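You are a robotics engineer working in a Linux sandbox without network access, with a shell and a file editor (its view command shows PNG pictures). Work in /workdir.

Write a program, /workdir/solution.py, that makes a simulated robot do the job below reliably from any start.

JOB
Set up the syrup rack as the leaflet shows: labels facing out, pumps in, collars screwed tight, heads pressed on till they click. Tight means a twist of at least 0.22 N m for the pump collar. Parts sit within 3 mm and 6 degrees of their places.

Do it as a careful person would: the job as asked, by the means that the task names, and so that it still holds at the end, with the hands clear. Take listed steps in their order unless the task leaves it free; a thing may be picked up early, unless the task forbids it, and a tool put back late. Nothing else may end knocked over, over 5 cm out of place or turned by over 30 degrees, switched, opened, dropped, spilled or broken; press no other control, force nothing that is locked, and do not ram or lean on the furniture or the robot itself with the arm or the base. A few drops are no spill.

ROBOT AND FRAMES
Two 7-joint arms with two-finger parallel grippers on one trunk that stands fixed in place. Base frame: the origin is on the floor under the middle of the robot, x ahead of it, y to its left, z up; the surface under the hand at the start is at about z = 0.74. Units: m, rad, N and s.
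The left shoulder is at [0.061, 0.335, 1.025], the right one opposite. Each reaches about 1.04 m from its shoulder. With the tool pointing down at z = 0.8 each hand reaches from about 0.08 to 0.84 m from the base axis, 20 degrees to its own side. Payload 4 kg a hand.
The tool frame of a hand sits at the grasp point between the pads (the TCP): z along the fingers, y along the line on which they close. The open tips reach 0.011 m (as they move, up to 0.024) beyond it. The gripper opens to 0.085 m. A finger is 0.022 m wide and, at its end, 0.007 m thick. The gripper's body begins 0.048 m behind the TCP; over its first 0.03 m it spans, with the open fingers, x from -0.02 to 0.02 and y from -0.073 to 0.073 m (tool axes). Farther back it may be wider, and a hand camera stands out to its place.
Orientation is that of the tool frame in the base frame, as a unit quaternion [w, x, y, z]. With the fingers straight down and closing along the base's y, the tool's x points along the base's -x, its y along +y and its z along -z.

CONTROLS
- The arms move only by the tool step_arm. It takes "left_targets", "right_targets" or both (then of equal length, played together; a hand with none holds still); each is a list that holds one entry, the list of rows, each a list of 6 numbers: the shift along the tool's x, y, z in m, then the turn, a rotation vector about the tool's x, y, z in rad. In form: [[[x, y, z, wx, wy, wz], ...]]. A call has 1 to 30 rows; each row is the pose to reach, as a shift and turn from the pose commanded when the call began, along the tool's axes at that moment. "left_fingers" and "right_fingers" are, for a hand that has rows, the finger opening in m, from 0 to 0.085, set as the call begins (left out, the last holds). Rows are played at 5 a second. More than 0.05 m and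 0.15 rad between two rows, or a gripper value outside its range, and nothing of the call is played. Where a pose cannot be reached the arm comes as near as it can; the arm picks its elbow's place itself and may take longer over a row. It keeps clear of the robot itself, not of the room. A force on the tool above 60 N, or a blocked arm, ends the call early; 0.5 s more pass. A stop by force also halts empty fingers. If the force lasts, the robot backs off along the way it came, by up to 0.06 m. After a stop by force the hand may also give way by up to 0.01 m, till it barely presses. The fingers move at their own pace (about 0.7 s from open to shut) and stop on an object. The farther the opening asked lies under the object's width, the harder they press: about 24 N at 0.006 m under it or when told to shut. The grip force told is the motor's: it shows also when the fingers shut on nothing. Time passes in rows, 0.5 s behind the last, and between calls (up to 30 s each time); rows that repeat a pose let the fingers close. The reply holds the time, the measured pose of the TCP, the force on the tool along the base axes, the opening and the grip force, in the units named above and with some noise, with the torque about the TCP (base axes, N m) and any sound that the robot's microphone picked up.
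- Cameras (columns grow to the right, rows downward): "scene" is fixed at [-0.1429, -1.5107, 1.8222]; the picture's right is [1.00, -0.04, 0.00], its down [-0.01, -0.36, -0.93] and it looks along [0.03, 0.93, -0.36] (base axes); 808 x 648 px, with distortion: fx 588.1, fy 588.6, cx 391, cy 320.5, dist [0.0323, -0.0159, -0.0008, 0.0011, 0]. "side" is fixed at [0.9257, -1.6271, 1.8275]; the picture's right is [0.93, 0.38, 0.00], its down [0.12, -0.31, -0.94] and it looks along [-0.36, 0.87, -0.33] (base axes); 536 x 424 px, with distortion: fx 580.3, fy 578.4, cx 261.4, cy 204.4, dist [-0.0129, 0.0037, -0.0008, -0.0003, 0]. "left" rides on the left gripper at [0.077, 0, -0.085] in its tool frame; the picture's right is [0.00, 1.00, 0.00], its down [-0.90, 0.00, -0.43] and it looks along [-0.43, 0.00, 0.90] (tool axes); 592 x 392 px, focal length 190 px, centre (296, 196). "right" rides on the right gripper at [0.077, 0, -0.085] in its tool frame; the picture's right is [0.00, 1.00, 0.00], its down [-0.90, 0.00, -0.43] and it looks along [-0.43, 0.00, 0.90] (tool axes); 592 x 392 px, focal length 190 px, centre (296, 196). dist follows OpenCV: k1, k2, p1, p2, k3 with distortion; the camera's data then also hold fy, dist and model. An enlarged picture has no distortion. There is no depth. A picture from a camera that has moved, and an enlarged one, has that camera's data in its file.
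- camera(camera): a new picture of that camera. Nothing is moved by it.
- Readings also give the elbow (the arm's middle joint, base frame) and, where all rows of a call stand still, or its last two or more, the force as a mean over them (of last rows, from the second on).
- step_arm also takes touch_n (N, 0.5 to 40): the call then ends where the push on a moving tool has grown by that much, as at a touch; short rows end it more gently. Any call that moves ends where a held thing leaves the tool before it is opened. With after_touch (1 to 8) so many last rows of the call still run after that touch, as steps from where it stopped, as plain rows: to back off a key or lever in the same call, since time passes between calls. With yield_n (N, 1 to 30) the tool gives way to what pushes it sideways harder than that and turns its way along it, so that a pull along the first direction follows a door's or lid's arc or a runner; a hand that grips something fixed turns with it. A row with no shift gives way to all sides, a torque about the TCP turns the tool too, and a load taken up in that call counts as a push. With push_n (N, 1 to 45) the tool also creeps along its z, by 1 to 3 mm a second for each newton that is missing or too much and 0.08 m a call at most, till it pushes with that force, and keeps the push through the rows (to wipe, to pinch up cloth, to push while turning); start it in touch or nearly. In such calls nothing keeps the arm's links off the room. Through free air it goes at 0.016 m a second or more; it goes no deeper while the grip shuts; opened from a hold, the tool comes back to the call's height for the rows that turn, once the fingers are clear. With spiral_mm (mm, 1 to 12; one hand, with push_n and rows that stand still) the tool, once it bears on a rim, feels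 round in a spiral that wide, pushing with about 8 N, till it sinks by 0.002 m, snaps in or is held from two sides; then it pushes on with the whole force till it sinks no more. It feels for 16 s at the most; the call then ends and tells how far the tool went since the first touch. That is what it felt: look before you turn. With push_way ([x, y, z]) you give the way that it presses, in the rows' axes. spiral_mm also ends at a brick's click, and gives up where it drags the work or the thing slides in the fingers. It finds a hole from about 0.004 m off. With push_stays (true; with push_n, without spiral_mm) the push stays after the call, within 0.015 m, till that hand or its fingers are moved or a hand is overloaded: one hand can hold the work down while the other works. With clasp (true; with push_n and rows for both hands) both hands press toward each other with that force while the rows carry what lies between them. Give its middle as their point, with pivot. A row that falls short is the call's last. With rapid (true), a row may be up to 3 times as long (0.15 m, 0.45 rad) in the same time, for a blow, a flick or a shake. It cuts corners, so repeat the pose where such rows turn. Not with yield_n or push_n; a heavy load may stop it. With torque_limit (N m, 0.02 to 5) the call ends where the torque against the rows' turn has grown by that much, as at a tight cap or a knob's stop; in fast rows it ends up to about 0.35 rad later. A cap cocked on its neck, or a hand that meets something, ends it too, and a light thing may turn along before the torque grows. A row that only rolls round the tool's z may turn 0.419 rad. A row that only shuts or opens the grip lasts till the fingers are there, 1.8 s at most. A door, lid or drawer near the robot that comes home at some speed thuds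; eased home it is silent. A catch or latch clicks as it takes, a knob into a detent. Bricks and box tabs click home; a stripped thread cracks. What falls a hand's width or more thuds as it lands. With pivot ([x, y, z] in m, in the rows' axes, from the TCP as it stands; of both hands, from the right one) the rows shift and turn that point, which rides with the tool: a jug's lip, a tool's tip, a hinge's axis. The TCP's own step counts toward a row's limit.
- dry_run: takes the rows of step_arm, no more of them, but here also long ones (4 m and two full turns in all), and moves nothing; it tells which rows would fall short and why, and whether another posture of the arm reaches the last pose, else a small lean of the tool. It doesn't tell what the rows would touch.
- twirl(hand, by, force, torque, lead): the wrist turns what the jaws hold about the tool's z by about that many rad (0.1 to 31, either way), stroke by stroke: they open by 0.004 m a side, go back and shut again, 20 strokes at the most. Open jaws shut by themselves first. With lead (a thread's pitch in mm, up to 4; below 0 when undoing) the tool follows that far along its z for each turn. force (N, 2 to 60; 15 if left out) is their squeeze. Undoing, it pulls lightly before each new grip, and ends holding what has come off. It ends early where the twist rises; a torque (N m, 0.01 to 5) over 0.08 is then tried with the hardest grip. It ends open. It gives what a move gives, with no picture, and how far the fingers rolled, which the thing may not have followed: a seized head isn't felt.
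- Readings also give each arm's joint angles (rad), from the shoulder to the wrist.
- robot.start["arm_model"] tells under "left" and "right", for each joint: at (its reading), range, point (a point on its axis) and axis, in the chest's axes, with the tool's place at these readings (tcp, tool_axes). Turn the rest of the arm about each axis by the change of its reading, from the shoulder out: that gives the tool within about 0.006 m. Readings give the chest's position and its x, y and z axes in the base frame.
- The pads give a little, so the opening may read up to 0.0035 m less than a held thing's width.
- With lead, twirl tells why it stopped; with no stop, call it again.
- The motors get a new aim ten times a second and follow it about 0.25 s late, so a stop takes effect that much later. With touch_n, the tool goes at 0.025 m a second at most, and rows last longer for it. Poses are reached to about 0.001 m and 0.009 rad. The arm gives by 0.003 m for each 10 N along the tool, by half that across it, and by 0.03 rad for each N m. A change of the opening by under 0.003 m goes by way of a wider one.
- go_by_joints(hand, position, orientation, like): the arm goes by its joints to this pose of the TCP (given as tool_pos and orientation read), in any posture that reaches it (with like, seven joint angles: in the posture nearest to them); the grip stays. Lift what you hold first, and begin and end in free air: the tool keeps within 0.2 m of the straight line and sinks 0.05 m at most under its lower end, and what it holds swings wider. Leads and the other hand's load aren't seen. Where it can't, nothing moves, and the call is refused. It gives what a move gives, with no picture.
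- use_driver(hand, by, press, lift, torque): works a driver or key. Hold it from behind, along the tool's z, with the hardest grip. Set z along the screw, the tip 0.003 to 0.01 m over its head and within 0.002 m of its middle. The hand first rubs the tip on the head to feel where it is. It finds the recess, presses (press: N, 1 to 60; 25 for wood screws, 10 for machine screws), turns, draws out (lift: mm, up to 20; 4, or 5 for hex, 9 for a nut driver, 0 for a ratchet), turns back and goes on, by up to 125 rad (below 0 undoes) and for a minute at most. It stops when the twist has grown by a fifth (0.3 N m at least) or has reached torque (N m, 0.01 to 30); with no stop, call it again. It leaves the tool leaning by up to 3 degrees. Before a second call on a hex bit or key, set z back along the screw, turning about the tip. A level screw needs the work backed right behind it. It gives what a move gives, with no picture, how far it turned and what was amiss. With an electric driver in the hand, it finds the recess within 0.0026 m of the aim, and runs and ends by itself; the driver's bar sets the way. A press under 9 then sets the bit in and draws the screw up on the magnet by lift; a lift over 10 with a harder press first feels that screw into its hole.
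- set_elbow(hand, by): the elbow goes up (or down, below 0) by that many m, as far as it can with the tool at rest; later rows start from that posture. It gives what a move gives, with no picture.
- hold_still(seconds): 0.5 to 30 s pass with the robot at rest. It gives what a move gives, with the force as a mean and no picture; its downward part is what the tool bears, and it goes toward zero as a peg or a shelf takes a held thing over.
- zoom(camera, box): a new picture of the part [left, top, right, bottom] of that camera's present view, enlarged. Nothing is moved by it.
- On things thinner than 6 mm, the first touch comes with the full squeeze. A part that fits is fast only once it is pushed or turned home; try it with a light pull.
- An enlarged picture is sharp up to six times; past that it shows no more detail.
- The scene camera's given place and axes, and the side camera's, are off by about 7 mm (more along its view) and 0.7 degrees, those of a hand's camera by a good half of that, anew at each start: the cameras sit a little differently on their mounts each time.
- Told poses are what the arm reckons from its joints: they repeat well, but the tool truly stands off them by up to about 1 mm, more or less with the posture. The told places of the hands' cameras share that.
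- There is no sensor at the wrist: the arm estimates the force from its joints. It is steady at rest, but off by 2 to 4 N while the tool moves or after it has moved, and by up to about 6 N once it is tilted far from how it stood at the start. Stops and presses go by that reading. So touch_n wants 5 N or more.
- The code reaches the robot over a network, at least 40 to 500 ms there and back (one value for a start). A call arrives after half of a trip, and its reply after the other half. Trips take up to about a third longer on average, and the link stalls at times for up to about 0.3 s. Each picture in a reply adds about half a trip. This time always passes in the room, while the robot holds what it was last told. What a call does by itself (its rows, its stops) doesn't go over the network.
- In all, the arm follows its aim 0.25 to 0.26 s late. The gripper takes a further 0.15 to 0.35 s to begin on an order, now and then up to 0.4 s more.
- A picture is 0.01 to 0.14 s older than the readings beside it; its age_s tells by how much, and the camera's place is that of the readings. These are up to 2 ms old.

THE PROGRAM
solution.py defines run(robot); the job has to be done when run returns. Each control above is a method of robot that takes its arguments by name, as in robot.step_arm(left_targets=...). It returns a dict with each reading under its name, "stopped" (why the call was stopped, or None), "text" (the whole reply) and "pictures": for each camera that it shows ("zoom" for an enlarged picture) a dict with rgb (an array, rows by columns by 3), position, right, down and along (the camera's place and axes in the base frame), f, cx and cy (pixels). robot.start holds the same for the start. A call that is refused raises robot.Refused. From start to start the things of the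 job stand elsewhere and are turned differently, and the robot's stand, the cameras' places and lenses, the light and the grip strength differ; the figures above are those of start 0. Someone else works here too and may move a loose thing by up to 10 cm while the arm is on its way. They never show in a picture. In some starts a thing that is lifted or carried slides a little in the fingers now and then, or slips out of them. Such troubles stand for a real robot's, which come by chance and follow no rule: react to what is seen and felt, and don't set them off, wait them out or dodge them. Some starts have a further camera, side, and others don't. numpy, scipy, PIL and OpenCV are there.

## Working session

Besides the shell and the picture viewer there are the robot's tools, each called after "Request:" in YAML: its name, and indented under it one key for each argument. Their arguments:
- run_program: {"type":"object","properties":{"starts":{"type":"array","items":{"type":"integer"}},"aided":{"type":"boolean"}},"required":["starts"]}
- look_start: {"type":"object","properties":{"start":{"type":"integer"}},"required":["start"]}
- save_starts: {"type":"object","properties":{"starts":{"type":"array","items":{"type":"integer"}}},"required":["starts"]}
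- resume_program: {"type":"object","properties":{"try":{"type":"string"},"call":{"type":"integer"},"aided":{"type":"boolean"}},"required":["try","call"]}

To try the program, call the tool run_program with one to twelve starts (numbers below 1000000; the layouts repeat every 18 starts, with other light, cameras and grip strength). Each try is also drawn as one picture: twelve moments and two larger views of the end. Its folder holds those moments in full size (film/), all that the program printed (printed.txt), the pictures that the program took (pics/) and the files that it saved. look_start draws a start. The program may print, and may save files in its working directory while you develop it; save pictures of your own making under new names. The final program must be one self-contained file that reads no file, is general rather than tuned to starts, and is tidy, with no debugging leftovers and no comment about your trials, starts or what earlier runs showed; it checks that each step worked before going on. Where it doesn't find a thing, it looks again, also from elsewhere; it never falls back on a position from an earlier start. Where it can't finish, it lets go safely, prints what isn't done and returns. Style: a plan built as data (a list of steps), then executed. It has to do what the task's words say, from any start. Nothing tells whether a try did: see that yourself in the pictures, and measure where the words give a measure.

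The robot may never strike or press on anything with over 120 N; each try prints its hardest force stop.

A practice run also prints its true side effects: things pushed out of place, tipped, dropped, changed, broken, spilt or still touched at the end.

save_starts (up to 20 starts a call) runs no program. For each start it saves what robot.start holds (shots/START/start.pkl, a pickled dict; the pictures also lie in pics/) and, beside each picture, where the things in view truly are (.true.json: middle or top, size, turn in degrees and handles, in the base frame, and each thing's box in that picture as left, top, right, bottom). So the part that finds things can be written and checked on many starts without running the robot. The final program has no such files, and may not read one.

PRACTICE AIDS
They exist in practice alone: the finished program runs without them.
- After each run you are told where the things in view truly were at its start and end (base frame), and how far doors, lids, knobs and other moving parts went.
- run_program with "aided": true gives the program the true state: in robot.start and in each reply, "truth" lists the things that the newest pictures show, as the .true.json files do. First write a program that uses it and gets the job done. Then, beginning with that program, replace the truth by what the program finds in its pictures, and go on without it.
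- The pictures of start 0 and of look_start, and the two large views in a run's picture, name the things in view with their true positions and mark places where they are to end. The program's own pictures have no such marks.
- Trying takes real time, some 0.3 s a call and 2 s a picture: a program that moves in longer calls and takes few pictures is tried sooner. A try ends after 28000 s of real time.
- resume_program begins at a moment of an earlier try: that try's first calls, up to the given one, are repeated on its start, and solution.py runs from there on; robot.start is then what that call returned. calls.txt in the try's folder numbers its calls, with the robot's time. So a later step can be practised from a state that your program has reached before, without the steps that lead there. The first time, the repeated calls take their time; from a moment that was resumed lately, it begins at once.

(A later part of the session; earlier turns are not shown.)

```bash
cd /workdir && cat src/70_hands.py
```

```text
# ---------------------------------------------------------------------------- moving, looking, carrying

SLIDE = 0.013        # a part may have slid this far down in the fingers unseen
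LOOKOUT_Z = TABLE_Z + 0.34
LOOKOUTS = [(-0.04, 0.36), (-0.33, 0.26), (-0.33, -0.14), (0.03, -0.29), (-0.2, -0.3), (-0.14, 0.04), (0.08, 0.3),
            (-0.2, 0.46), (-0.42, 0.06), (0.1, -0.26)]      # from the rack


@dataclass
class Load:
    """A part in the fingers: its pose in the tool frame, where it was taken from and where it is bound."""
    arm: Arm
    part: Thing
    held: np.ndarray
    origin: np.ndarray
    target: np.ndarray


def unless_stopped(stop):
    if stop:
        raise Setback(stop)


class Handler:
    """Moves the hands clear of the things, looks for parts, takes them and sets them down."""

    def __init__(self, robot):
        self.rig, self.scene, self.load = Rig(robot), Scene(), None
        self.lookouts, self.deadline = cycle(LOOKOUTS), np.inf

    @property
    def overdue(self):
        return self.rig.clock > self.deadline

    def obstacles(self):
        return self.scene.obstacles(self.load and self.load.part)

    def balls(self, arm, gap=None):
        """The hand with its load."""
        balls = gripper_balls(min(gap or arm.gap, OPEN))
        if self.load and self.load.arm is arm:
            balls = np.r_[balls, part_balls(self.load.part.shape, self.load.held)]
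        return balls

    def way_to(self, arm, goal, gap=None):
        stops = route(arm, arm.aim, goal, self.balls(arm), self.balls(arm, gap), self.obstacles())
        return stops if stops and np.isfinite(rehearse(arm, [[arm.aim, *stops]], self.obstacles())[0]) else None

    def move(self, arm, goal, gap=None):
        stops = self.way_to(arm, goal, gap)
        if stops is None:
            self.untangle(arm)
            stops = self.way_to(arm, goal, gap)
        if stops is None:
            raise Setback(f"no free way for the {arm.name} hand")
        stop = arm.go(*stops, speed=0.8 if self.load else 1.0, rest=1, fingers=gap)
        self.check_load()
        unless_stopped(stop)

    def travel(self, arm, goal, gap=None):
        self.park(self.rig.other(arm))
        self.move(arm, goal, gap)

    def park(self, arm):
        if length(arm.aim[:3, 3] - arm.home[:3, 3]) > 0.03:
            self.move(arm, arm.home)

    def untangle(self, arm):
        """Lifts the hand and takes it home by the joints, which brings the elbow back up."""
        if arm.aim[2, 3] < LOOKOUT_Z - 0.01:
            arm.go(*(within_reach(arm, shifted(arm.aim, UP * up))
                     for up in np.linspace(0, LOOKOUT_Z - arm.aim[2, 3], 4)[1:]))
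        arm.go_by_joints(arm.home)

    def get_bearings(self):
        """Brings both cameras over the table, calibrates them and surveys the things."""
        for arm in sorted(self.rig.arms, key=lambda arm: arm.side * arm.aim[1, 3]):
            goal = pose([0.58, 0.2 * arm.side, LOOKOUT_Z], leaning(0.0, 0.49))
            if not arm.go_by_joints(goal):
                arm.go_by_joints(arm.home)
                arm.go(goal, rest=1)
        for arm in self.rig.arms:
            picture = arm.picture()
            arm.mount = calibrate_mount([self.rig.robot.start["pictures"][arm.name], picture])[0]
            arm.gains = grey_gains(View(picture, arm.mount, arm.gap))
            self.scene.overviews.append(View(picture, arm.mount, arm.gap, arm.gains))
        for arm in reversed(self.rig.arms):
            self.scene.take_in(arm)
        self.search(self.scene.complete)

    def look_down_on(self, place):
        arm = self.rig.arms[int(place[1] < 0)]
        bearing = np.arctan2(*(place - arm.shoulder[:2])[::-1])
        tools = pose([*place, LOOKOUT_Z], leaning(0.7 * bearing, np.radians([28, 36, 15, 45, 0, 55])))
        tool = tools[np.argmin(np.minimum(strain(arm, tools), [40, 40, 40, 40, 40, 10]) + 0.4 * np.arange(6))]
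        self.travel(arm, within_reach(arm, tool), OPEN)
        return arm

    def search(self, found, near=None):
        """Looks from one place after another until what is wanted has been found; failing that, it is left for now."""
        examined = []
        for count in range(len(LOOKOUTS) + 1):
            if found() or self.overdue:
                break
            rack = self.scene.fixtures.get("rack")
            middle = rack.position[:2] if rack else TABLE_GRID.mean((0, 1))[:2]
            place = near[:2] - [0.09, 0] if count == 0 and near is not None else middle + next(self.lookouts)
            with suppress(Setback):
                self.scene.take_in(self.look_down_on(np.maximum(place, [0.32, -1])))
                for kind, flavour, point in self.scene.traces():
                    if (kind, flavour) in self.scene.missing() and sum(length(point - other) < 0.04 for other in examined) < 2:
                        examined.append(point)
                        self.examine(kind, flavour, point)
        if not found():
            self.scene.sought = {kind: self.scene.count(kind) for kind in KINDS.values()}

    def find_missing(self):
        """Looks for whatever has gone missing since the last such search."""
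        if self.scene.last_seen is not None:
            self.search(self.scene.complete, self.scene.last_seen)
        self.scene.last_seen = None

    def go_round(self, point, worth, count):
        """Brings a camera to one place after another that shows a point, the most worthwhile first; yields its arm."""
        eyes = []
        for _ in range(count):
            options = [(cost - worth(eye, eyes), arm, tool, eye) for arm in self.rig.arms
                       for tool, cost in zip(*vantages(arm, point, self.obstacles()))
                       for eye in [apply(tool, CAMERA[:3, 3])] if all(length(eye - other) > 0.05 for other in eyes)]
            if not options:
                return
            _, arm, tool, eye = min(options, key=lambda option: option[0])
            eyes.append(eye)
            self.travel(arm, tool, OPEN)
            yield arm

    def examine(self, kind, flavour, point):
        """Looks from several sides at what may be a fallen part."""
        scene, things, radius = self.scene, self.scene.screens(), kind.shape.radius
        views, masks, around = [], [], point + ring(0.7 * radius, 0, 8)

        def worth(eye, eyes):
            return 5 * scene.share_in_sight(around, eye) + sum(10 * min(length(eye - last), 0.2) for last in eyes[-1:])

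        for arm in self.go_round(point, worth, 4):
            view = arm.look(point, 1.3 * radius + 0.025)
            found = [mask for mask in patches(view, kind, flavour, things)
                     if length(place_of(view, mask, things) - point) < radius + 0.035]
            if not found:
                return
            views, masks, point = [*views[-1:], view], [*masks[-1:], found[0]], place_of(view, found[0], things)
            frame = measure_fallen(views, masks, kind, things) if len(views) > 1 else None
            if frame is not None:
                scene.add(Thing(kind.shape, frame, kind, flavour))
                return

    def find_label(self, bottle):
        """Goes round a bottle until it is known which side bears the label."""
        views = self.go_round(bottle.middle, lambda eye, _: 4 * self.scene.sides_in_doubt(bottle, eye), 6)
        while not label_known(bottle):
            arm = next(views, None)
            if arm is None or not self.scene.read_label(arm, bottle):
                self.lose(bottle)

    def lose(self, part, why="is not where it was seen"):
        self.scene.forget(part)
        raise Setback(f"the {part.kind.name} {why}")

    def remeasure(self, arm, thing, point, span, spread=ON_TABLE, tilts=(0.0,)):
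        """Measures a thing anew with this arm's camera; tells whether it is there."""
        view, screens, kind = arm.look(point, span), self.scene.screens(thing), thing.kind
        if kind and kind.round and thing.posture != LYING:
            spread = spread * [1, 1, 1, 1, 1, 0]

        def settled(frame):
            for share in (1.0, 0.8, 0.8):
                before, (frame, match) = frame, fit(thing.shape, frame, [view], share * spread, pose(point), screens,
                                                    2.7 * share * spread[0])
                if match > 0.8 and length(turn_of((frame @ inverse(before))[:3, :3])) < 0.015:
                    break
            return frame, match

        frame, match = max((settled(thing.frame @ pose(np.zeros(3), turn([0, tilt, 0]))) for tilt in tilts),
                           key=lambda found: found[1] - 40 * length(found[0][:3, 3] - thing.position))
        there = match > (kind.match if kind else 0.5)
        if thing.shape is STEM:
            there &= recognise(view, kind, frame, screens) is not None
        elif thing.shape is TAG:
            there &= thing.flavour in [flavour_of(*colours_of(view, side, frame, screens)[:2]) for side in (TAG, TAG_EDGE)]
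        if there:
            thing.frame = frame
        return there

    def check_load(self):
        """Keeps track of the load. One that drops right over its origin or target is looked for there first."""
        load = self.load
        if load:
            part = load.part
            part.frame = load.arm.tool @ load.held
            if load.arm.gap < part.kind.width * 0.6:
                self.load = None
                below = [frame for frame in (load.origin, load.target) if length((frame - part.frame)[:2, 3]) < 0.008]
                if not below:
                    self.lose(part, "slipped out of the fingers")
                part.frame = below[0]
                raise Setback(f"the {part.kind.name} slipped straight down")

    def measure_load(self, twist_allowed=0.04):
        """Looks whether the part has slid, swung or twisted in the fingers; only a clear change is taken for that."""
        load = self.load
        grip, shape = load.part.grip, load.part.shape
        view = load.arm.look(grip, 0.045)
        basis, guess = pose(grip, view.tool[:3, :3]), view.tool @ load.held
        slight, gross = np.array([[0.0007, 0.0004, 0.0007, 0, 0.008, 0], [0.004, 0.0004, 0.004, 0, 0.1, 0]])
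        unmoved = fit(shape, guess, [view], slight, basis, reach=0.002)[1]
        if unmoved < 0.7:
            moved = fit(shape, guess, [view], gross, basis, reach=0.014)[0]
            moved, match = fit(shape, moved, [view], 2 * slight, basis)
            if match > max(unmoved + 0.2, 0.82):
                guess = moved
        if shape is BOTTLE:
            basis, twisted = shifted(guess, guess[:3, 2] * load.part.kind.grip_height), guess
            for _ in range(2):
                twisted, match = fit(shape, twisted, [view], np.array([0.0005, 0.0005, 0.0005, 0.006, 0.006, 0.04]), basis)
            twist = yaw_of(inverse(guess) @ twisted)
            if match > 0.7 and abs(twist) > twist_allowed:
                guess = guess @ upright(0, 0, 0, twist)
        load.held, load.part.frame = inverse(view.tool) @ guess, guess

    def approach(self, leg, gap):
        """Brings the hand just over a part, as seen from there; returns the tool pose that meets the part."""
        arm, part, axis = leg.arm, leg.part, leg.part.frame[:3, 2]
        self.scene.tried.append(part.frame @ leg.hold)
        self.travel(arm, shifted(part.frame @ leg.hold, UP * HOVER), opening(part.kind))
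        tilts = (0.0, -TAG_PLAY, TAG_PLAY) if part.shape is TAG and tilt_of(part.frame) < 0.1 else (0.0,)
        if not self.remeasure(arm, part, part.grip, 0.055, tilts=tilts):
            self.lose(part)
        if length(part.frame[:3, 2] - axis) > 0.2:
            raise Setback(f"the {part.kind.name} is askew")
        for other in self.scene.astray(arm, arm.look()):
            self.lose(other)
        goal = part.frame @ leg.hold
        unless_stopped(arm.go(arm.exact(shifted(goal, UP * 0.03)), speed=0.3, fingers=gap))
        return goal

    def grip(self, leg, gap=0.0):
        arm, part = leg.arm, leg.part
        short = arm.feel_down(self.approach(leg, None), 12)
        if short > 0.003:
            self.lose(part, "is blocked")
        if self.rig.reply["stopped"]:
            arm.go(shifted(arm.aim, UP * 0.001))
        arm.set_fingers(gap)
        if abs(arm.gap - part.kind.width) > 0.004:
            self.lose(part, "was not gripped")

    def take(self, leg):
        arm, part, kind = leg.arm, leg.part, leg.part.kind
        self.grip(leg)
        self.remeasure(arm, part, part.grip, 0.045, ON_TABLE * [0.4, 0.4, 0, 0, 0, 0.8])
        aside = apply(inverse(arm.tool), part.grip)[1]
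        part.frame = shifted(part.frame, arm.tool[:3, 1] * (np.clip(aside, -0.0007, 0.0007) - aside))
        self.load = Load(arm, part, inverse(arm.tool) @ part.frame, part.frame, leg.target)
        stop = arm.go(shifted(arm.aim, UP * kind.lift), speed=0.4, rest=1)
        self.check_load()
        unless_stopped(stop)

    def lower(self, goal):
        """Lowers the load until it bears; tells how far above the tool pose given that was."""
        short = self.load.arm.feel_down(goal, 8, beyond=0.005)
        self.check_load()
        return short

    def let_go(self, arm, gap):
        self.load = None
        arm.set_fingers(gap)
        arm.go(within_reach(arm, shifted(arm.aim, UP * HOVER)), speed=0.6, rest=1)

    def set_down(self, target):
        arm, part = self.load.arm, self.load.part
        self.travel(arm, shifted(target @ inverse(self.load.held), UP * part.kind.lift))
        self.measure_load()
        goal = target @ inverse(self.load.held)
        arm.settle(shifted(goal, UP * (part.kind.lift - 0.003)))
        if self.lower(goal) > SLIDE:
            arm.go(shifted(goal, UP * part.kind.lift), speed=0.4)
            raise Setback(f"something is under the {part.kind.name}")
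        part.frame = target
        self.let_go(arm, opening(part.kind))

    def stage(self, leg):
        self.take(leg)
        self.set_down(leg.target)

    def haul(self, leg):
        """Carries a lying bottle by its body to where it can be raised; it then has to be found anew."""
        self.scene.forget(*self.scene.loose(KINDS["bottle"], leg.part.flavour))
        self.stage(leg)
        self.scene.forget(leg.part)

    def drag(self, leg):
        arm, part, shift = leg.arm, leg.part, leg.target[:3, 3] - leg.part.position
        arm.feel_down(self.approach(leg, 0.0), 6, beyond=0.008)
        pressed = shifted(arm.aim, -UP * (0.001 if part.posture == STANDING else 0.003))
        arm.go(pressed, shifted(pressed, shift), speed=0.1, touch_n=20)
        part.frame = shifted(part.frame, (arm.aim - pressed)[:3, 3] * [1, 1, 0])
        self.let_go(arm, None)
        if part.posture == LYING:
            self.scene.forget(part)

    def raise_up(self, leg):
        """Swings a lying bottle up in a grip so light that it can swivel and hang straight."""
        arm, bottle, edge = leg.arm, leg.part, np.array([BOTTLE_HALF, 0, 0])
        planned = bottle.frame
        self.grip(leg, bottle.kind.width - 0.0025)
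        target, to_go = bottle.frame @ inverse(planned) @ leg.target, np.linspace(0.9, 0, 10)
        frames = target @ pose(edge, turn(np.outer(to_go, [0, tilt_of(bottle.frame), 0]))) @ pose(-edge)
        drawn = (bottle.position - apply(target, edge)) * [1, 1, 0]
        frames = shifted(frames, np.outer(np.clip(2.5 * to_go - 1.25, 0, 1), drawn) + np.outer(1 - to_go, UP * 0.003))
        first, last = lean_of(leg.hold), lean_of(leg.last_hold)
        self.load = Load(arm, bottle, inverse(leg.last_hold), target, target)
        holds = grasp(bottle.kind, 0.0 if first > 0 else np.pi, last + (first - last) * to_go)
        arm.go(*frames @ holds, speed=0.4, touch_n=30)
        arm.set_fingers(0.0)
        self.check_load()
        self.put_aside(right_here=target[2, 3] < TABLE_Z + 0.004)

    def put_aside(self, right_here=False):
        """Lowers the load onto bare table just as it hangs; it then has to be found anew."""
        arm, part = self.load.arm, self.load.part
        for spot in [] if right_here else sorted(self.scene.bare_spots(part)[:10], key=lambda spot: length(spot - part.middle)):
            over = within_reach(arm, shifted(arm.aim, (spot - part.middle) * [1, 1, 0] + UP * 0.02))
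            if self.way_to(arm, over):
                self.move(arm, over)
                break
        self.lower(shifted(arm.aim, UP * (TABLE_Z - apply(part.frame, part.shape.corners)[:, 2].min())))
        self.scene.forget(part)
        self.let_go(arm, opening(part.kind) + 0.006)

    def recover(self):
        """Frees the hands after a setback: a part that is still held goes back, or else onto bare table."""
        for remedy in (self.check_load, lambda: self.set_down(self.load.origin), self.put_aside, lambda: self.put_aside(True)):
            with suppress(Setback):
                if self.load:
                    remedy()
        for arm in self.rig.arms:
            if clearance(arm.tool, gripper_balls(arm.gap), self.obstacles()) < 0.01:
                self.let_go(arm, arm.gap + 0.008 if arm.reading("grasp_force") > 5 else None)
```

```bash
cd /workdir && cat src/00_head.py src/10_arm.py src/35_parts.py
```

```text
"""Sets up the syrup rack as its leaflet shows: bottles, pump stems, collars, heads, tags.

The rack stands at the edge of the arms' reach, so parts are taken with a leaning hand whose
camera looks down on them. Each part is measured before it is gripped, in the fingers, and in
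its place.
"""
from contextlib import contextmanager, suppress
from dataclasses import dataclass, replace
from functools import cache, cached_property
from itertools import cycle, groupby, product

import cv2
import numpy as np
from scipy.spatial import ConvexHull, Delaunay
from scipy.spatial.transform import Rotation

TABLE_Z = 0.74
UP = np.array([0.0, 0.0, 1.0])
OPEN, PAD = 0.085, 0.011        # widest opening; half a finger's width


# ---------------------------------------------------------------------------- poses

def turn(vector):
    vector = np.asarray(vector, float)
    return Rotation.from_rotvec(vector.reshape(-1, 3)).as_matrix().reshape(vector.shape + (3,))


def turn_of(matrix):
    return Rotation.from_matrix(matrix).as_rotvec()


def pose(position, axes=np.eye(3)):
    position, axes = np.asarray(position, float), np.asarray(axes, float)
    out = np.zeros(np.broadcast_shapes(position.shape[:-1], axes.shape[:-2]) + (4, 4))
    out[..., :3, :3], out[..., :3, 3], out[..., 3, 3] = axes, position, 1.0
    return out


def upright(x, y, z, yaw=0.0):
    return pose([x, y, z], turn(UP * yaw))


def inverse(frame):
    return np.linalg.inv(frame)


def apply(frame, points):
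    points = np.asarray(points, float)
    if points.ndim == 1:
        return frame[..., :3, :3] @ points + frame[..., :3, 3]
    return points @ np.swapaxes(frame[..., :3, :3], -1, -2) + frame[..., None, :3, 3]


def shifted(frame, shift):
    return pose(frame[..., :3, 3] + shift, frame[..., :3, :3])


def turned_about(frame, point, vector):
    spin = turn(vector)
    return pose(point - spin @ point, spin) @ frame


def wrap(angle, period=2 * np.pi):
    return (angle + period / 2) % period - period / 2


def yaw_of(frame):
    return np.arctan2(frame[..., 1, 0] - frame[..., 0, 1], frame[..., 0, 0] + frame[..., 1, 1])


def tilt_of(frame):
    return np.arccos(np.clip(frame[..., 2, 2], -1, 1))


def lean_of(tool):
    return np.arctan2(tool[..., 2, 0], -tool[..., 2, 2])


def length(vectors):
    return np.linalg.norm(vectors, axis=-1)


def unit(vectors):
    return vectors / np.maximum(length(vectors), 1e-12)[..., None]


def leaning(heading, lean, sway=0.0):
    """Tool axes that point down and out along a heading, with the camera on the upper side."""
    heading, lean, sway = (np.asarray(angle)[..., None] for angle in (heading, lean, sway))
    return turn(heading * UP) @ turn(sway * [1, 0, 0]) @ turn(lean * [0, -1, 0]) @ np.diag([1.0, -1.0, -1.0])


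class Setback(Exception):
    """A step did not go as planned; it may be tried again."""


# ---------------------------------------------------------------------------- arms

ROW_SHIFT, ROW_TURN = 0.046, 0.14
ELBOW_UP = [0.0, 0.0, 0.0, 1.8, 0.0, 0.9, 0.0]
WRIST_TO_TCP, UPPER_ARM, FOREARM = 0.3095, 0.4208, 0.3143


class Arm:
    """One arm: its readings, its kinematics and the rows that move it."""

    def __init__(self, rig, name):
        start = rig.robot.start
        model = start["arm_model"][name]
        chest = pose(start["chest position"], np.array(start["chest axes"]).T)
        self.rig, self.name = rig, name
        self.zero, self.limits = np.array(model["at"]), np.array(model["range"])
        self.points = apply(chest, model["point"])
        self.axes = unit(np.array(model["axis"]) @ chest[:3, :3].T)
        self.crosses = np.cross(np.eye(3), self.axes[:, None])
        self.tip = chest @ pose(model["tcp"], Rotation.from_matrix(np.array(model["tool_axes"]).T).as_matrix())
        self.shoulder = np.r_[self.points[0, :2], self.points[1, 2]]
        self.side = np.sign(self.shoulder[1])
        self.aim = self.tool
        self.mount, self.gains = np.zeros(6), np.ones(3)
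        self.home = pose([0.36, 0.57 * self.side, TABLE_Z + 0.36], leaning(0.5 * self.side, 0.3))

    def reading(self, key):
        return np.array(self.rig.reply[f"{self.name}_{key}"], float)

    @property
    def tool(self):
        return pose(self.reading("tool_pos"), Rotation.from_quat(np.roll(self.reading("orientation"), -1)).as_matrix())

    @property
    def joints(self):
        return self.reading("joint angles")

    @property
    def gap(self):
        return float(self.reading("finger_gap"))

    @property
    def force(self):
        return self.reading("ft_force")

    def chain(self, joints):
        """Tool pose, joint places and joint axes for joint angles of shape (n, 7)."""
        angles = (joints - self.zero)[..., None, None]
        spins = np.eye(3) + np.sin(angles) * self.crosses + (1 - np.cos(angles)) * (self.crosses @ self.crosses)
        links = pose(self.points - (spins @ self.points[..., None])[..., 0], spins)
        for i in range(1, 7):
            links[:, i] = links[:, i - 1] @ links[:, i]
        points = (links[..., :3, :3] @ self.points[..., None])[..., 0] + links[..., :3, 3]
        return links[:, 6] @ self.tip, points, (links[..., :3, :3] @ self.axes[..., None])[..., 0]

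    def follow(self, joints, paths):
        """Joint angles (n, steps, 7) along tool paths (n, steps, 4, 4), and whether each path is kept to."""
        joints = np.tile(joints, (len(paths), 1)) if np.ndim(joints) == 1 else joints
        track, kept = [], np.ones(len(paths), bool)
        for goal in np.swapaxes(paths, 0, 1):
            for share in (0.5, 1.0, 1.0):
                tool, points, axes = self.chain(joints)
                jacobian = np.concatenate([np.cross(axes, tool[:, None, :3, 3] - points), axes], -1)
                error = np.c_[goal[:, :3, 3] - tool[:, :3, 3],
                              np.cross(tool[:, :3, :3], goal[:, :3, :3], axis=1).sum(-1) / 2]
                normal = np.swapaxes(jacobian, 1, 2) @ jacobian + 1e-5 * np.eye(6)
                step = (jacobian @ np.linalg.solve(normal, error[..., None]))[..., 0]
                joints = joints + share * np.clip(step, -1, 1)
            kept &= abs(step).max(1) < 0.06
            kept &= ((joints > self.limits[:, 0] + 0.06) & (joints < self.limits[:, 1] - 0.06)).all(1)
            track.append(joints)
        return np.stack(track, 1), kept

    def wrist(self, tools):
        return tools[..., :3, 3] - WRIST_TO_TCP * tools[..., :3, 2] - self.shoulder

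    def coordinates(self, tool):
        """Place, lean and heading of a tool pose. Paths that are straight in these keep a load upright."""
        back = -tool[:3, 2]
        swing = unit(np.cross(UP, back)) * np.arccos(np.clip(back[2], -1, 1))
        flat = turn(-swing) @ tool[:3, 0]
        wrist = self.wrist(tool)
        bearing = np.arctan2(wrist[1], wrist[0])
        heading = bearing + wrap(np.arctan2(flat[1], flat[0]) - bearing)
        return np.r_[tool[:3, 3], turn(-UP * heading) @ swing, heading]

    def path(self, stops, speed=1.0):
        """Tool poses, one per row, through the stops; the first stop is where the path begins."""
        rows = []
        for first, last in zip(stops, stops[1:]):
            a, b = self.coordinates(first), self.coordinates(last)
            angle = np.hypot(length(b[3:6] - a[3:6]), b[6] - a[6]) + abs(np.cross(a[3:6], b[3:6])[2]) / 2
            count = int(np.ceil(max(length(b[:3] - a[:3]) / ROW_SHIFT, angle / ROW_TURN, 0.01) / speed))
            way = a + (b - a) * np.linspace(0, 1, count + 1)[1:, None]
            rows.append(pose(way[:, :3], turn(way[:, 6:] * UP) @ turn(way[:, 3:6]) @ leaning(0.0, 0.0)))
        return np.concatenate(rows)

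    def rows(self, poses):
        steps = inverse(self.aim) @ np.asarray(poses)
        return [np.c_[steps[:, :3, 3], turn_of(steps[:, :3, :3])].tolist()]

    def play(self, poses, fingers=None, **options):
        return self.rig.play({self: poses}, {self: fingers}, **options)

    def go(self, *stops, speed=1.0, rest=0, **options):
        rows = self.path([self.aim, *stops], speed)
        return self.play(list(rows) + [rows[-1]] * rest, **options)

    def exact(self, goal):
        """The aim that brings the measured tool pose to the goal."""
        return goal @ inverse(self.tool) @ self.aim

    def settle(self, goal):
        """Brings the measured tool pose closely to a goal nearby."""
        for _ in range(3):
            stop = self.go(self.exact(goal), speed=0.4, rest=1)
            miss = inverse(goal) @ self.tool
            if stop or length(miss[:3, 3]) < 0.0006 and length(turn_of(miss[:3, :3])) < 0.007:
                break
        return stop

    def feel_down(self, goal, touch, beyond=0.0):
        """Goes straight down to the goal's height, or until the tool bears; tells how far above the goal it ends."""
        for _ in range(4):
            height = self.tool[2, 3]
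            self.go(shifted(self.aim, UP * (goal[2, 3] - beyond - height)), speed=0.15, touch_n=touch)
            if not goal[2, 3] + 0.0025 < self.tool[2, 3] < height - 0.002:
                break
        return self.tool[2, 3] - goal[2, 3]

    def set_fingers(self, gap):
        return self.play([self.aim], gap)

    def go_by_joints(self, goal):
        """Goes to a pose in the posture with the elbow up; tells whether that could be done."""
        quaternion = np.roll(Rotation.from_matrix(goal[:3, :3]).as_quat(), 1)
        try:
            self.rig.reply = self.rig.robot.go_by_joints(hand=self.name, position=goal[:3, 3].tolist(),
                                                         orientation=quaternion.tolist(), like=ELBOW_UP)
        except self.rig.robot.Refused:
            return False
        self.aim = self.tool
        return length(self.aim[:3, 3] - goal[:3, 3]) < 0.01

    def picture(self):
        return self.rig.robot.camera(camera=self.name)["pictures"][self.name]

    def look(self, point=None, span=None):
        """The hand camera's whole view, or the part that reaches as far as the span around a point."""
        if point is None:
            return View(self.picture(), self.mount, self.gap, self.gains)
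        whole = self.rig.robot.start["pictures"][self.name]
        full = np.array(np.shape(whole["rgb"])[1::-1])
        local = apply(inverse(self.tool @ CAMERA @ mounted(self.mount)), point)
        scale = whole["f"] / max(local[2], 0.02)
        size = (full * np.clip(2 * span * scale / full[1], 0.18, 0.9)).astype(int)
        corner = np.clip((full - size) / 2 + scale * local[:2], 0, full - size).astype(int)
        reply = self.rig.robot.zoom(camera=self.name, box=np.r_[corner, corner + size].tolist())
        return View(reply["pictures"]["zoom"], self.mount, self.gap, self.gains)


class Rig:
    """The robot's two arms and its newest readings."""

    def __init__(self, robot):
        self.robot, self.reply, self.sounds = robot, robot.start, []
        self.arms = [Arm(self, "left"), Arm(self, "right")]

    @property
    def clock(self):
        return self.reply["clock"]

    def other(self, arm):
        return self.arms[1 - self.arms.index(arm)]

    def play(self, paths, fingers=None, **options):
        """Plays tool poses on one arm or both; returns why the move ended early, or None."""
        count = max(len(poses) for poses in paths.values())
        paths = {arm: list(poses) + [poses[-1]] * (count - len(poses)) for arm, poses in paths.items()}
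        for begin in range(0, count, 30):
            call = dict(options)
            for arm, poses in paths.items():
                call[arm.name + "_targets"] = arm.rows(poses[begin:begin + 30])
                if begin == 0 and fingers and fingers.get(arm) is not None:
                    call[arm.name + "_fingers"] = float(np.clip(fingers[arm], 0, OPEN))
            self.reply = self.robot.step_arm(**call)
            self.sounds.append(str(self.reply.get("heard", "")))
            stop = self.reply["stopped"] or next((key for key in self.reply if "out of reach" in key), None)
            for arm, poses in paths.items():
                if stop or "push_n" in options:
                    arm.aim = arm.tool
                else:
                    aim = poses[begin:begin + 30][-1]
                    miss = inverse(aim) @ arm.tool
                    arm.aim = aim @ pose(0.25 * miss[:3, 3], turn(0.25 * turn_of(miss[:3, :3])))
            if stop:
                return stop
        return None


POCKET_YS = 0.090 * np.array([1.5, 0.5, -0.5, -1.5])
SLOT_X, RACK_TOP, POCKET_FLOOR, SLOT_FLOOR = -0.0603, 0.032, 0.006, 0.022
BOTTLE_HALF, NECK_TOP, STEM_TOP, STAND_TOP, TAG_FOOT = 0.0245, 0.1325, 0.0442, 0.1284, 0.004
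STAND_HOLES = oblong(0, 0, 0.035, 0.030, STAND_TOP)
TAG_PLAY = 0.28             # a tag can tip over this far in the holder
HOLDER_YS = 0.078 * np.array([1.5, 0.5, -0.5, -1.5])

RACK = Shape([block(-18, 0, 58.6, 180, 0, 30, traced=False), block(-18, 0, 10, 199, 0, 3, traced=False)],
             [oblong(-18, 0, 58.6, 180, 32)]
             + [oblong(x, y, half_x, half_y, z) for y in POCKET_YS * 1000 for x, half_x, half_y, z in (
                 (0, 27.35, 27.35, 32), (0, 25.75, 25.75, 30.2), (-60.3, 4.9, 24, 32), (-60.3, 3.35, 22.4, 30.2))],
             spacing=0.006)
STAND = Shape([block(0, 0, 57, 51, 0, 128.2, traced=False)],
              [oblong(0, 0, 57, 51, 128.4)]
              + [hole + loop for hole in STAND_HOLES * 1000 for loop in (ring(13.4, 1), ring(6, 43))], spacing=0.004)
HOLDER = Shape([block(0, 0, 14.5, 150, 0, 11.8, traced=False)],
               [oblong(0, 0, 14.5, 150, 12)] + [oblong(0, y, 3, 22, 42) for y in HOLDER_YS * 1000], spacing=0.004)
BOTTLE = Shape([Solid([rounded_square(23.5, 4.5, 0), rounded_square(24.5, 5.5, 2), rounded_square(24.5, 5.5, 98),
                       rounded_square(22.9, 3.9, 101.9), rounded_square(19.6, 0.6, 103.5)]),
                lathe((22, 103.5), (19.3, 108), (13.5, 112.5), traced=False),
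                lathe((13.5, 112.5), (14, 118), (14, 129), (13.4, 132.5))],
               [ring(10.36, 131.8), ring(13.4, 132.5)], spacing=0.003)
NECK = Shape(BOTTLE.solids[2:])
STEM = Shape([lathe((13.4, 0), (13.4, 2)), lathe((6.05, 2), (6.05, 42.7), (4.55, 44.2)),
              lathe((9, 0), (9, -35), (2.5, -46)), lathe((2.5, -46), (2.5, -120.5))], spacing=0.0015)
COLLAR = Shape([lathe((18.6, 0), (18.6, 16.6), (17.2, 18))], [ring(6.68, 18), ring(17.2, 18), ring(14.6, 0)], spacing=0.0015)
HEAD = Shape([lathe((15, 12), (15, 22), (13.2, 24)), lathe((11, 0), (11, 12)),
              pipe(3.5, (-14, 0, 16.5), (-36.8, 0, 15)), pipe(3.4, (-36.8, 0, 15), (-40, 0, 9.5))],
             [ring(13.2, 24), ring(7, 0)], spacing=0.0015)
TAG = Shape([block(0, 0, 3, 22, 0, 38)], [oblong(0, 0, 3, 22, 38)], spacing=0.0015)
TAG_EDGE = Shape([block(0, 0, 3, 22, 36.5, 39.5)])
SHEET = Shape([block(1, 0, 1, 210, 0, 297)], spacing=0.006)

# Room left for the leaflet and the wall behind the rack, and for whatever lies past the stem stand.
LEAFLET = Shape([block(5, 0, 8, 214, -8, 302)])
LEAFLET_ON_RACK = pose([0.066, 0, 0.005], turn([0, np.radians(30), 0]))
BACKDROP = Shape([block(325, 0, 50, 1500, 0, 1500), block(200, 0, 75, 214, 0, 90), block(235, 0, 40, 214, 0, 200)])
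NEIGHBOURS = Shape([block(10, -395, 115, 300, 0, 112), block(235, -505, 115, 300, 0, 300),
                    block(0, -615, 190, 300, 0, 230), block(-150, -460, 40, 300, 0, 25)])


@dataclass(frozen=True, eq=False)
class Kind:
    """How a kind of part looks, is gripped and goes in. Heights are in the part's own frame."""
    name: str
    shape: Shape
    colour: str
    width: float            # between the pads
    grip_height: float      # where the pads meet its axis
    grip_floor: float       # the fingers stay above this
    overreach: float        # where it has fallen over, the fingers reach this far past its axis at most
    leans: tuple            # of the hand, in degrees, the best first
    sway: float             # in a tight spot the hand may also lean sideways by this many degrees
    lift: float             # straight up by this much, it is clear of what it stood in
    depth: float            # it goes this far into or onto its seat before it bears
    period: float           # its outline repeats after this turn; 0 if it is round
    match: float            # at least this share of its outline shows
    falls: tuple            # the ways that may be down once it has fallen

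    @property
    def round(self):
        return self.period == 0


ON_FOOT, ON_SIDE, ON_TOP = (0, 0, -1), (1, 0, 0), (0, 0, 1)
KINDS = {kind.name: kind for kind in (
    Kind("bottle", BOTTLE, "flavour", width=0.028, grip_height=0.126, grip_floor=0.1145, overreach=0.016,
         leans=(30, 36, 24, 42, 18, 48, 55, 10, 0), sway=0, lift=0.040, depth=0.026, period=np.pi / 2, match=0.62,
         falls=(ON_FOOT, ON_SIDE)),
    Kind("stem", STEM, "white", width=0.012, grip_height=0.031, grip_floor=0.008, overreach=0.012,
         leans=(42, 36, 48, 30, 55, 62, 70), sway=0, lift=0.137, depth=0.1205, period=0, match=0.45,
         falls=((1, 0, -0.09),)),
    Kind("collar", COLLAR, "brass", width=0.0375, grip_height=0.013, grip_floor=0.0025, overreach=0.012,
         leans=(32, 27, 38, 22, 44, 16, 50, 8, 0), sway=9, lift=0.058, depth=0.0507, period=0, match=0.62,
         falls=(ON_FOOT, ON_SIDE, ON_TOP)),
    Kind("head", HEAD, "black", width=0.030, grip_height=0.017, grip_floor=0.003, overreach=0.012,
         leans=(30, 24, 36, 42, 18, 48, 13, 7, 0), sway=17, lift=0.030, depth=0.005, period=2 * np.pi, match=0.62,
         falls=(ON_FOOT, ON_TOP, *((-0.28, side, slope) for side in (-1, 1) for slope in (0, -0.3)))),
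    Kind("tag", TAG, "flavour", width=0.044, grip_height=0.031, grip_floor=0.018, overreach=0.0025,
         leans=(48, 53, 43, 58), sway=0, lift=0.030, depth=0.010, period=np.pi, match=0.6,
         falls=(ON_FOOT, ON_SIDE)))}
BOTTLE_BY_BODY = replace(KINDS["bottle"], width=2 * BOTTLE_HALF, grip_height=0.055, grip_floor=0.02, overreach=0.008)
STANDING, LYING, UPSIDE_DOWN = range(3)


@dataclass(eq=False)
class Thing:
    """Something on the table, and its pose as last measured."""
    shape: Shape
    frame: np.ndarray
    kind: Kind = None
    flavour: str = None
    label_votes: np.ndarray = None      # of a bottle, for each side from its front on

    @property
    def position(self):
        return self.frame[:3, 3]

    @property
    def middle(self):
        return apply(self.frame, self.shape.middle)

    @property
    def grip(self):
        return apply(self.frame, UP * self.kind.grip_height)

    @property
    def crest(self):
        """Where a finger from above meets the part."""
        column = apply(self.frame, UP * self.shape.middle) + UP * np.arange(0, 0.04, 0.001)[:, None]
        local = apply(inverse(self.frame), column)
        return column[np.min([solid.distance(local) for solid in self.shape.solids], 0) < 0.0005][-1]

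    @property
    def posture(self):
        return int(round(tilt_of(self.frame) / (np.pi / 2)))
```

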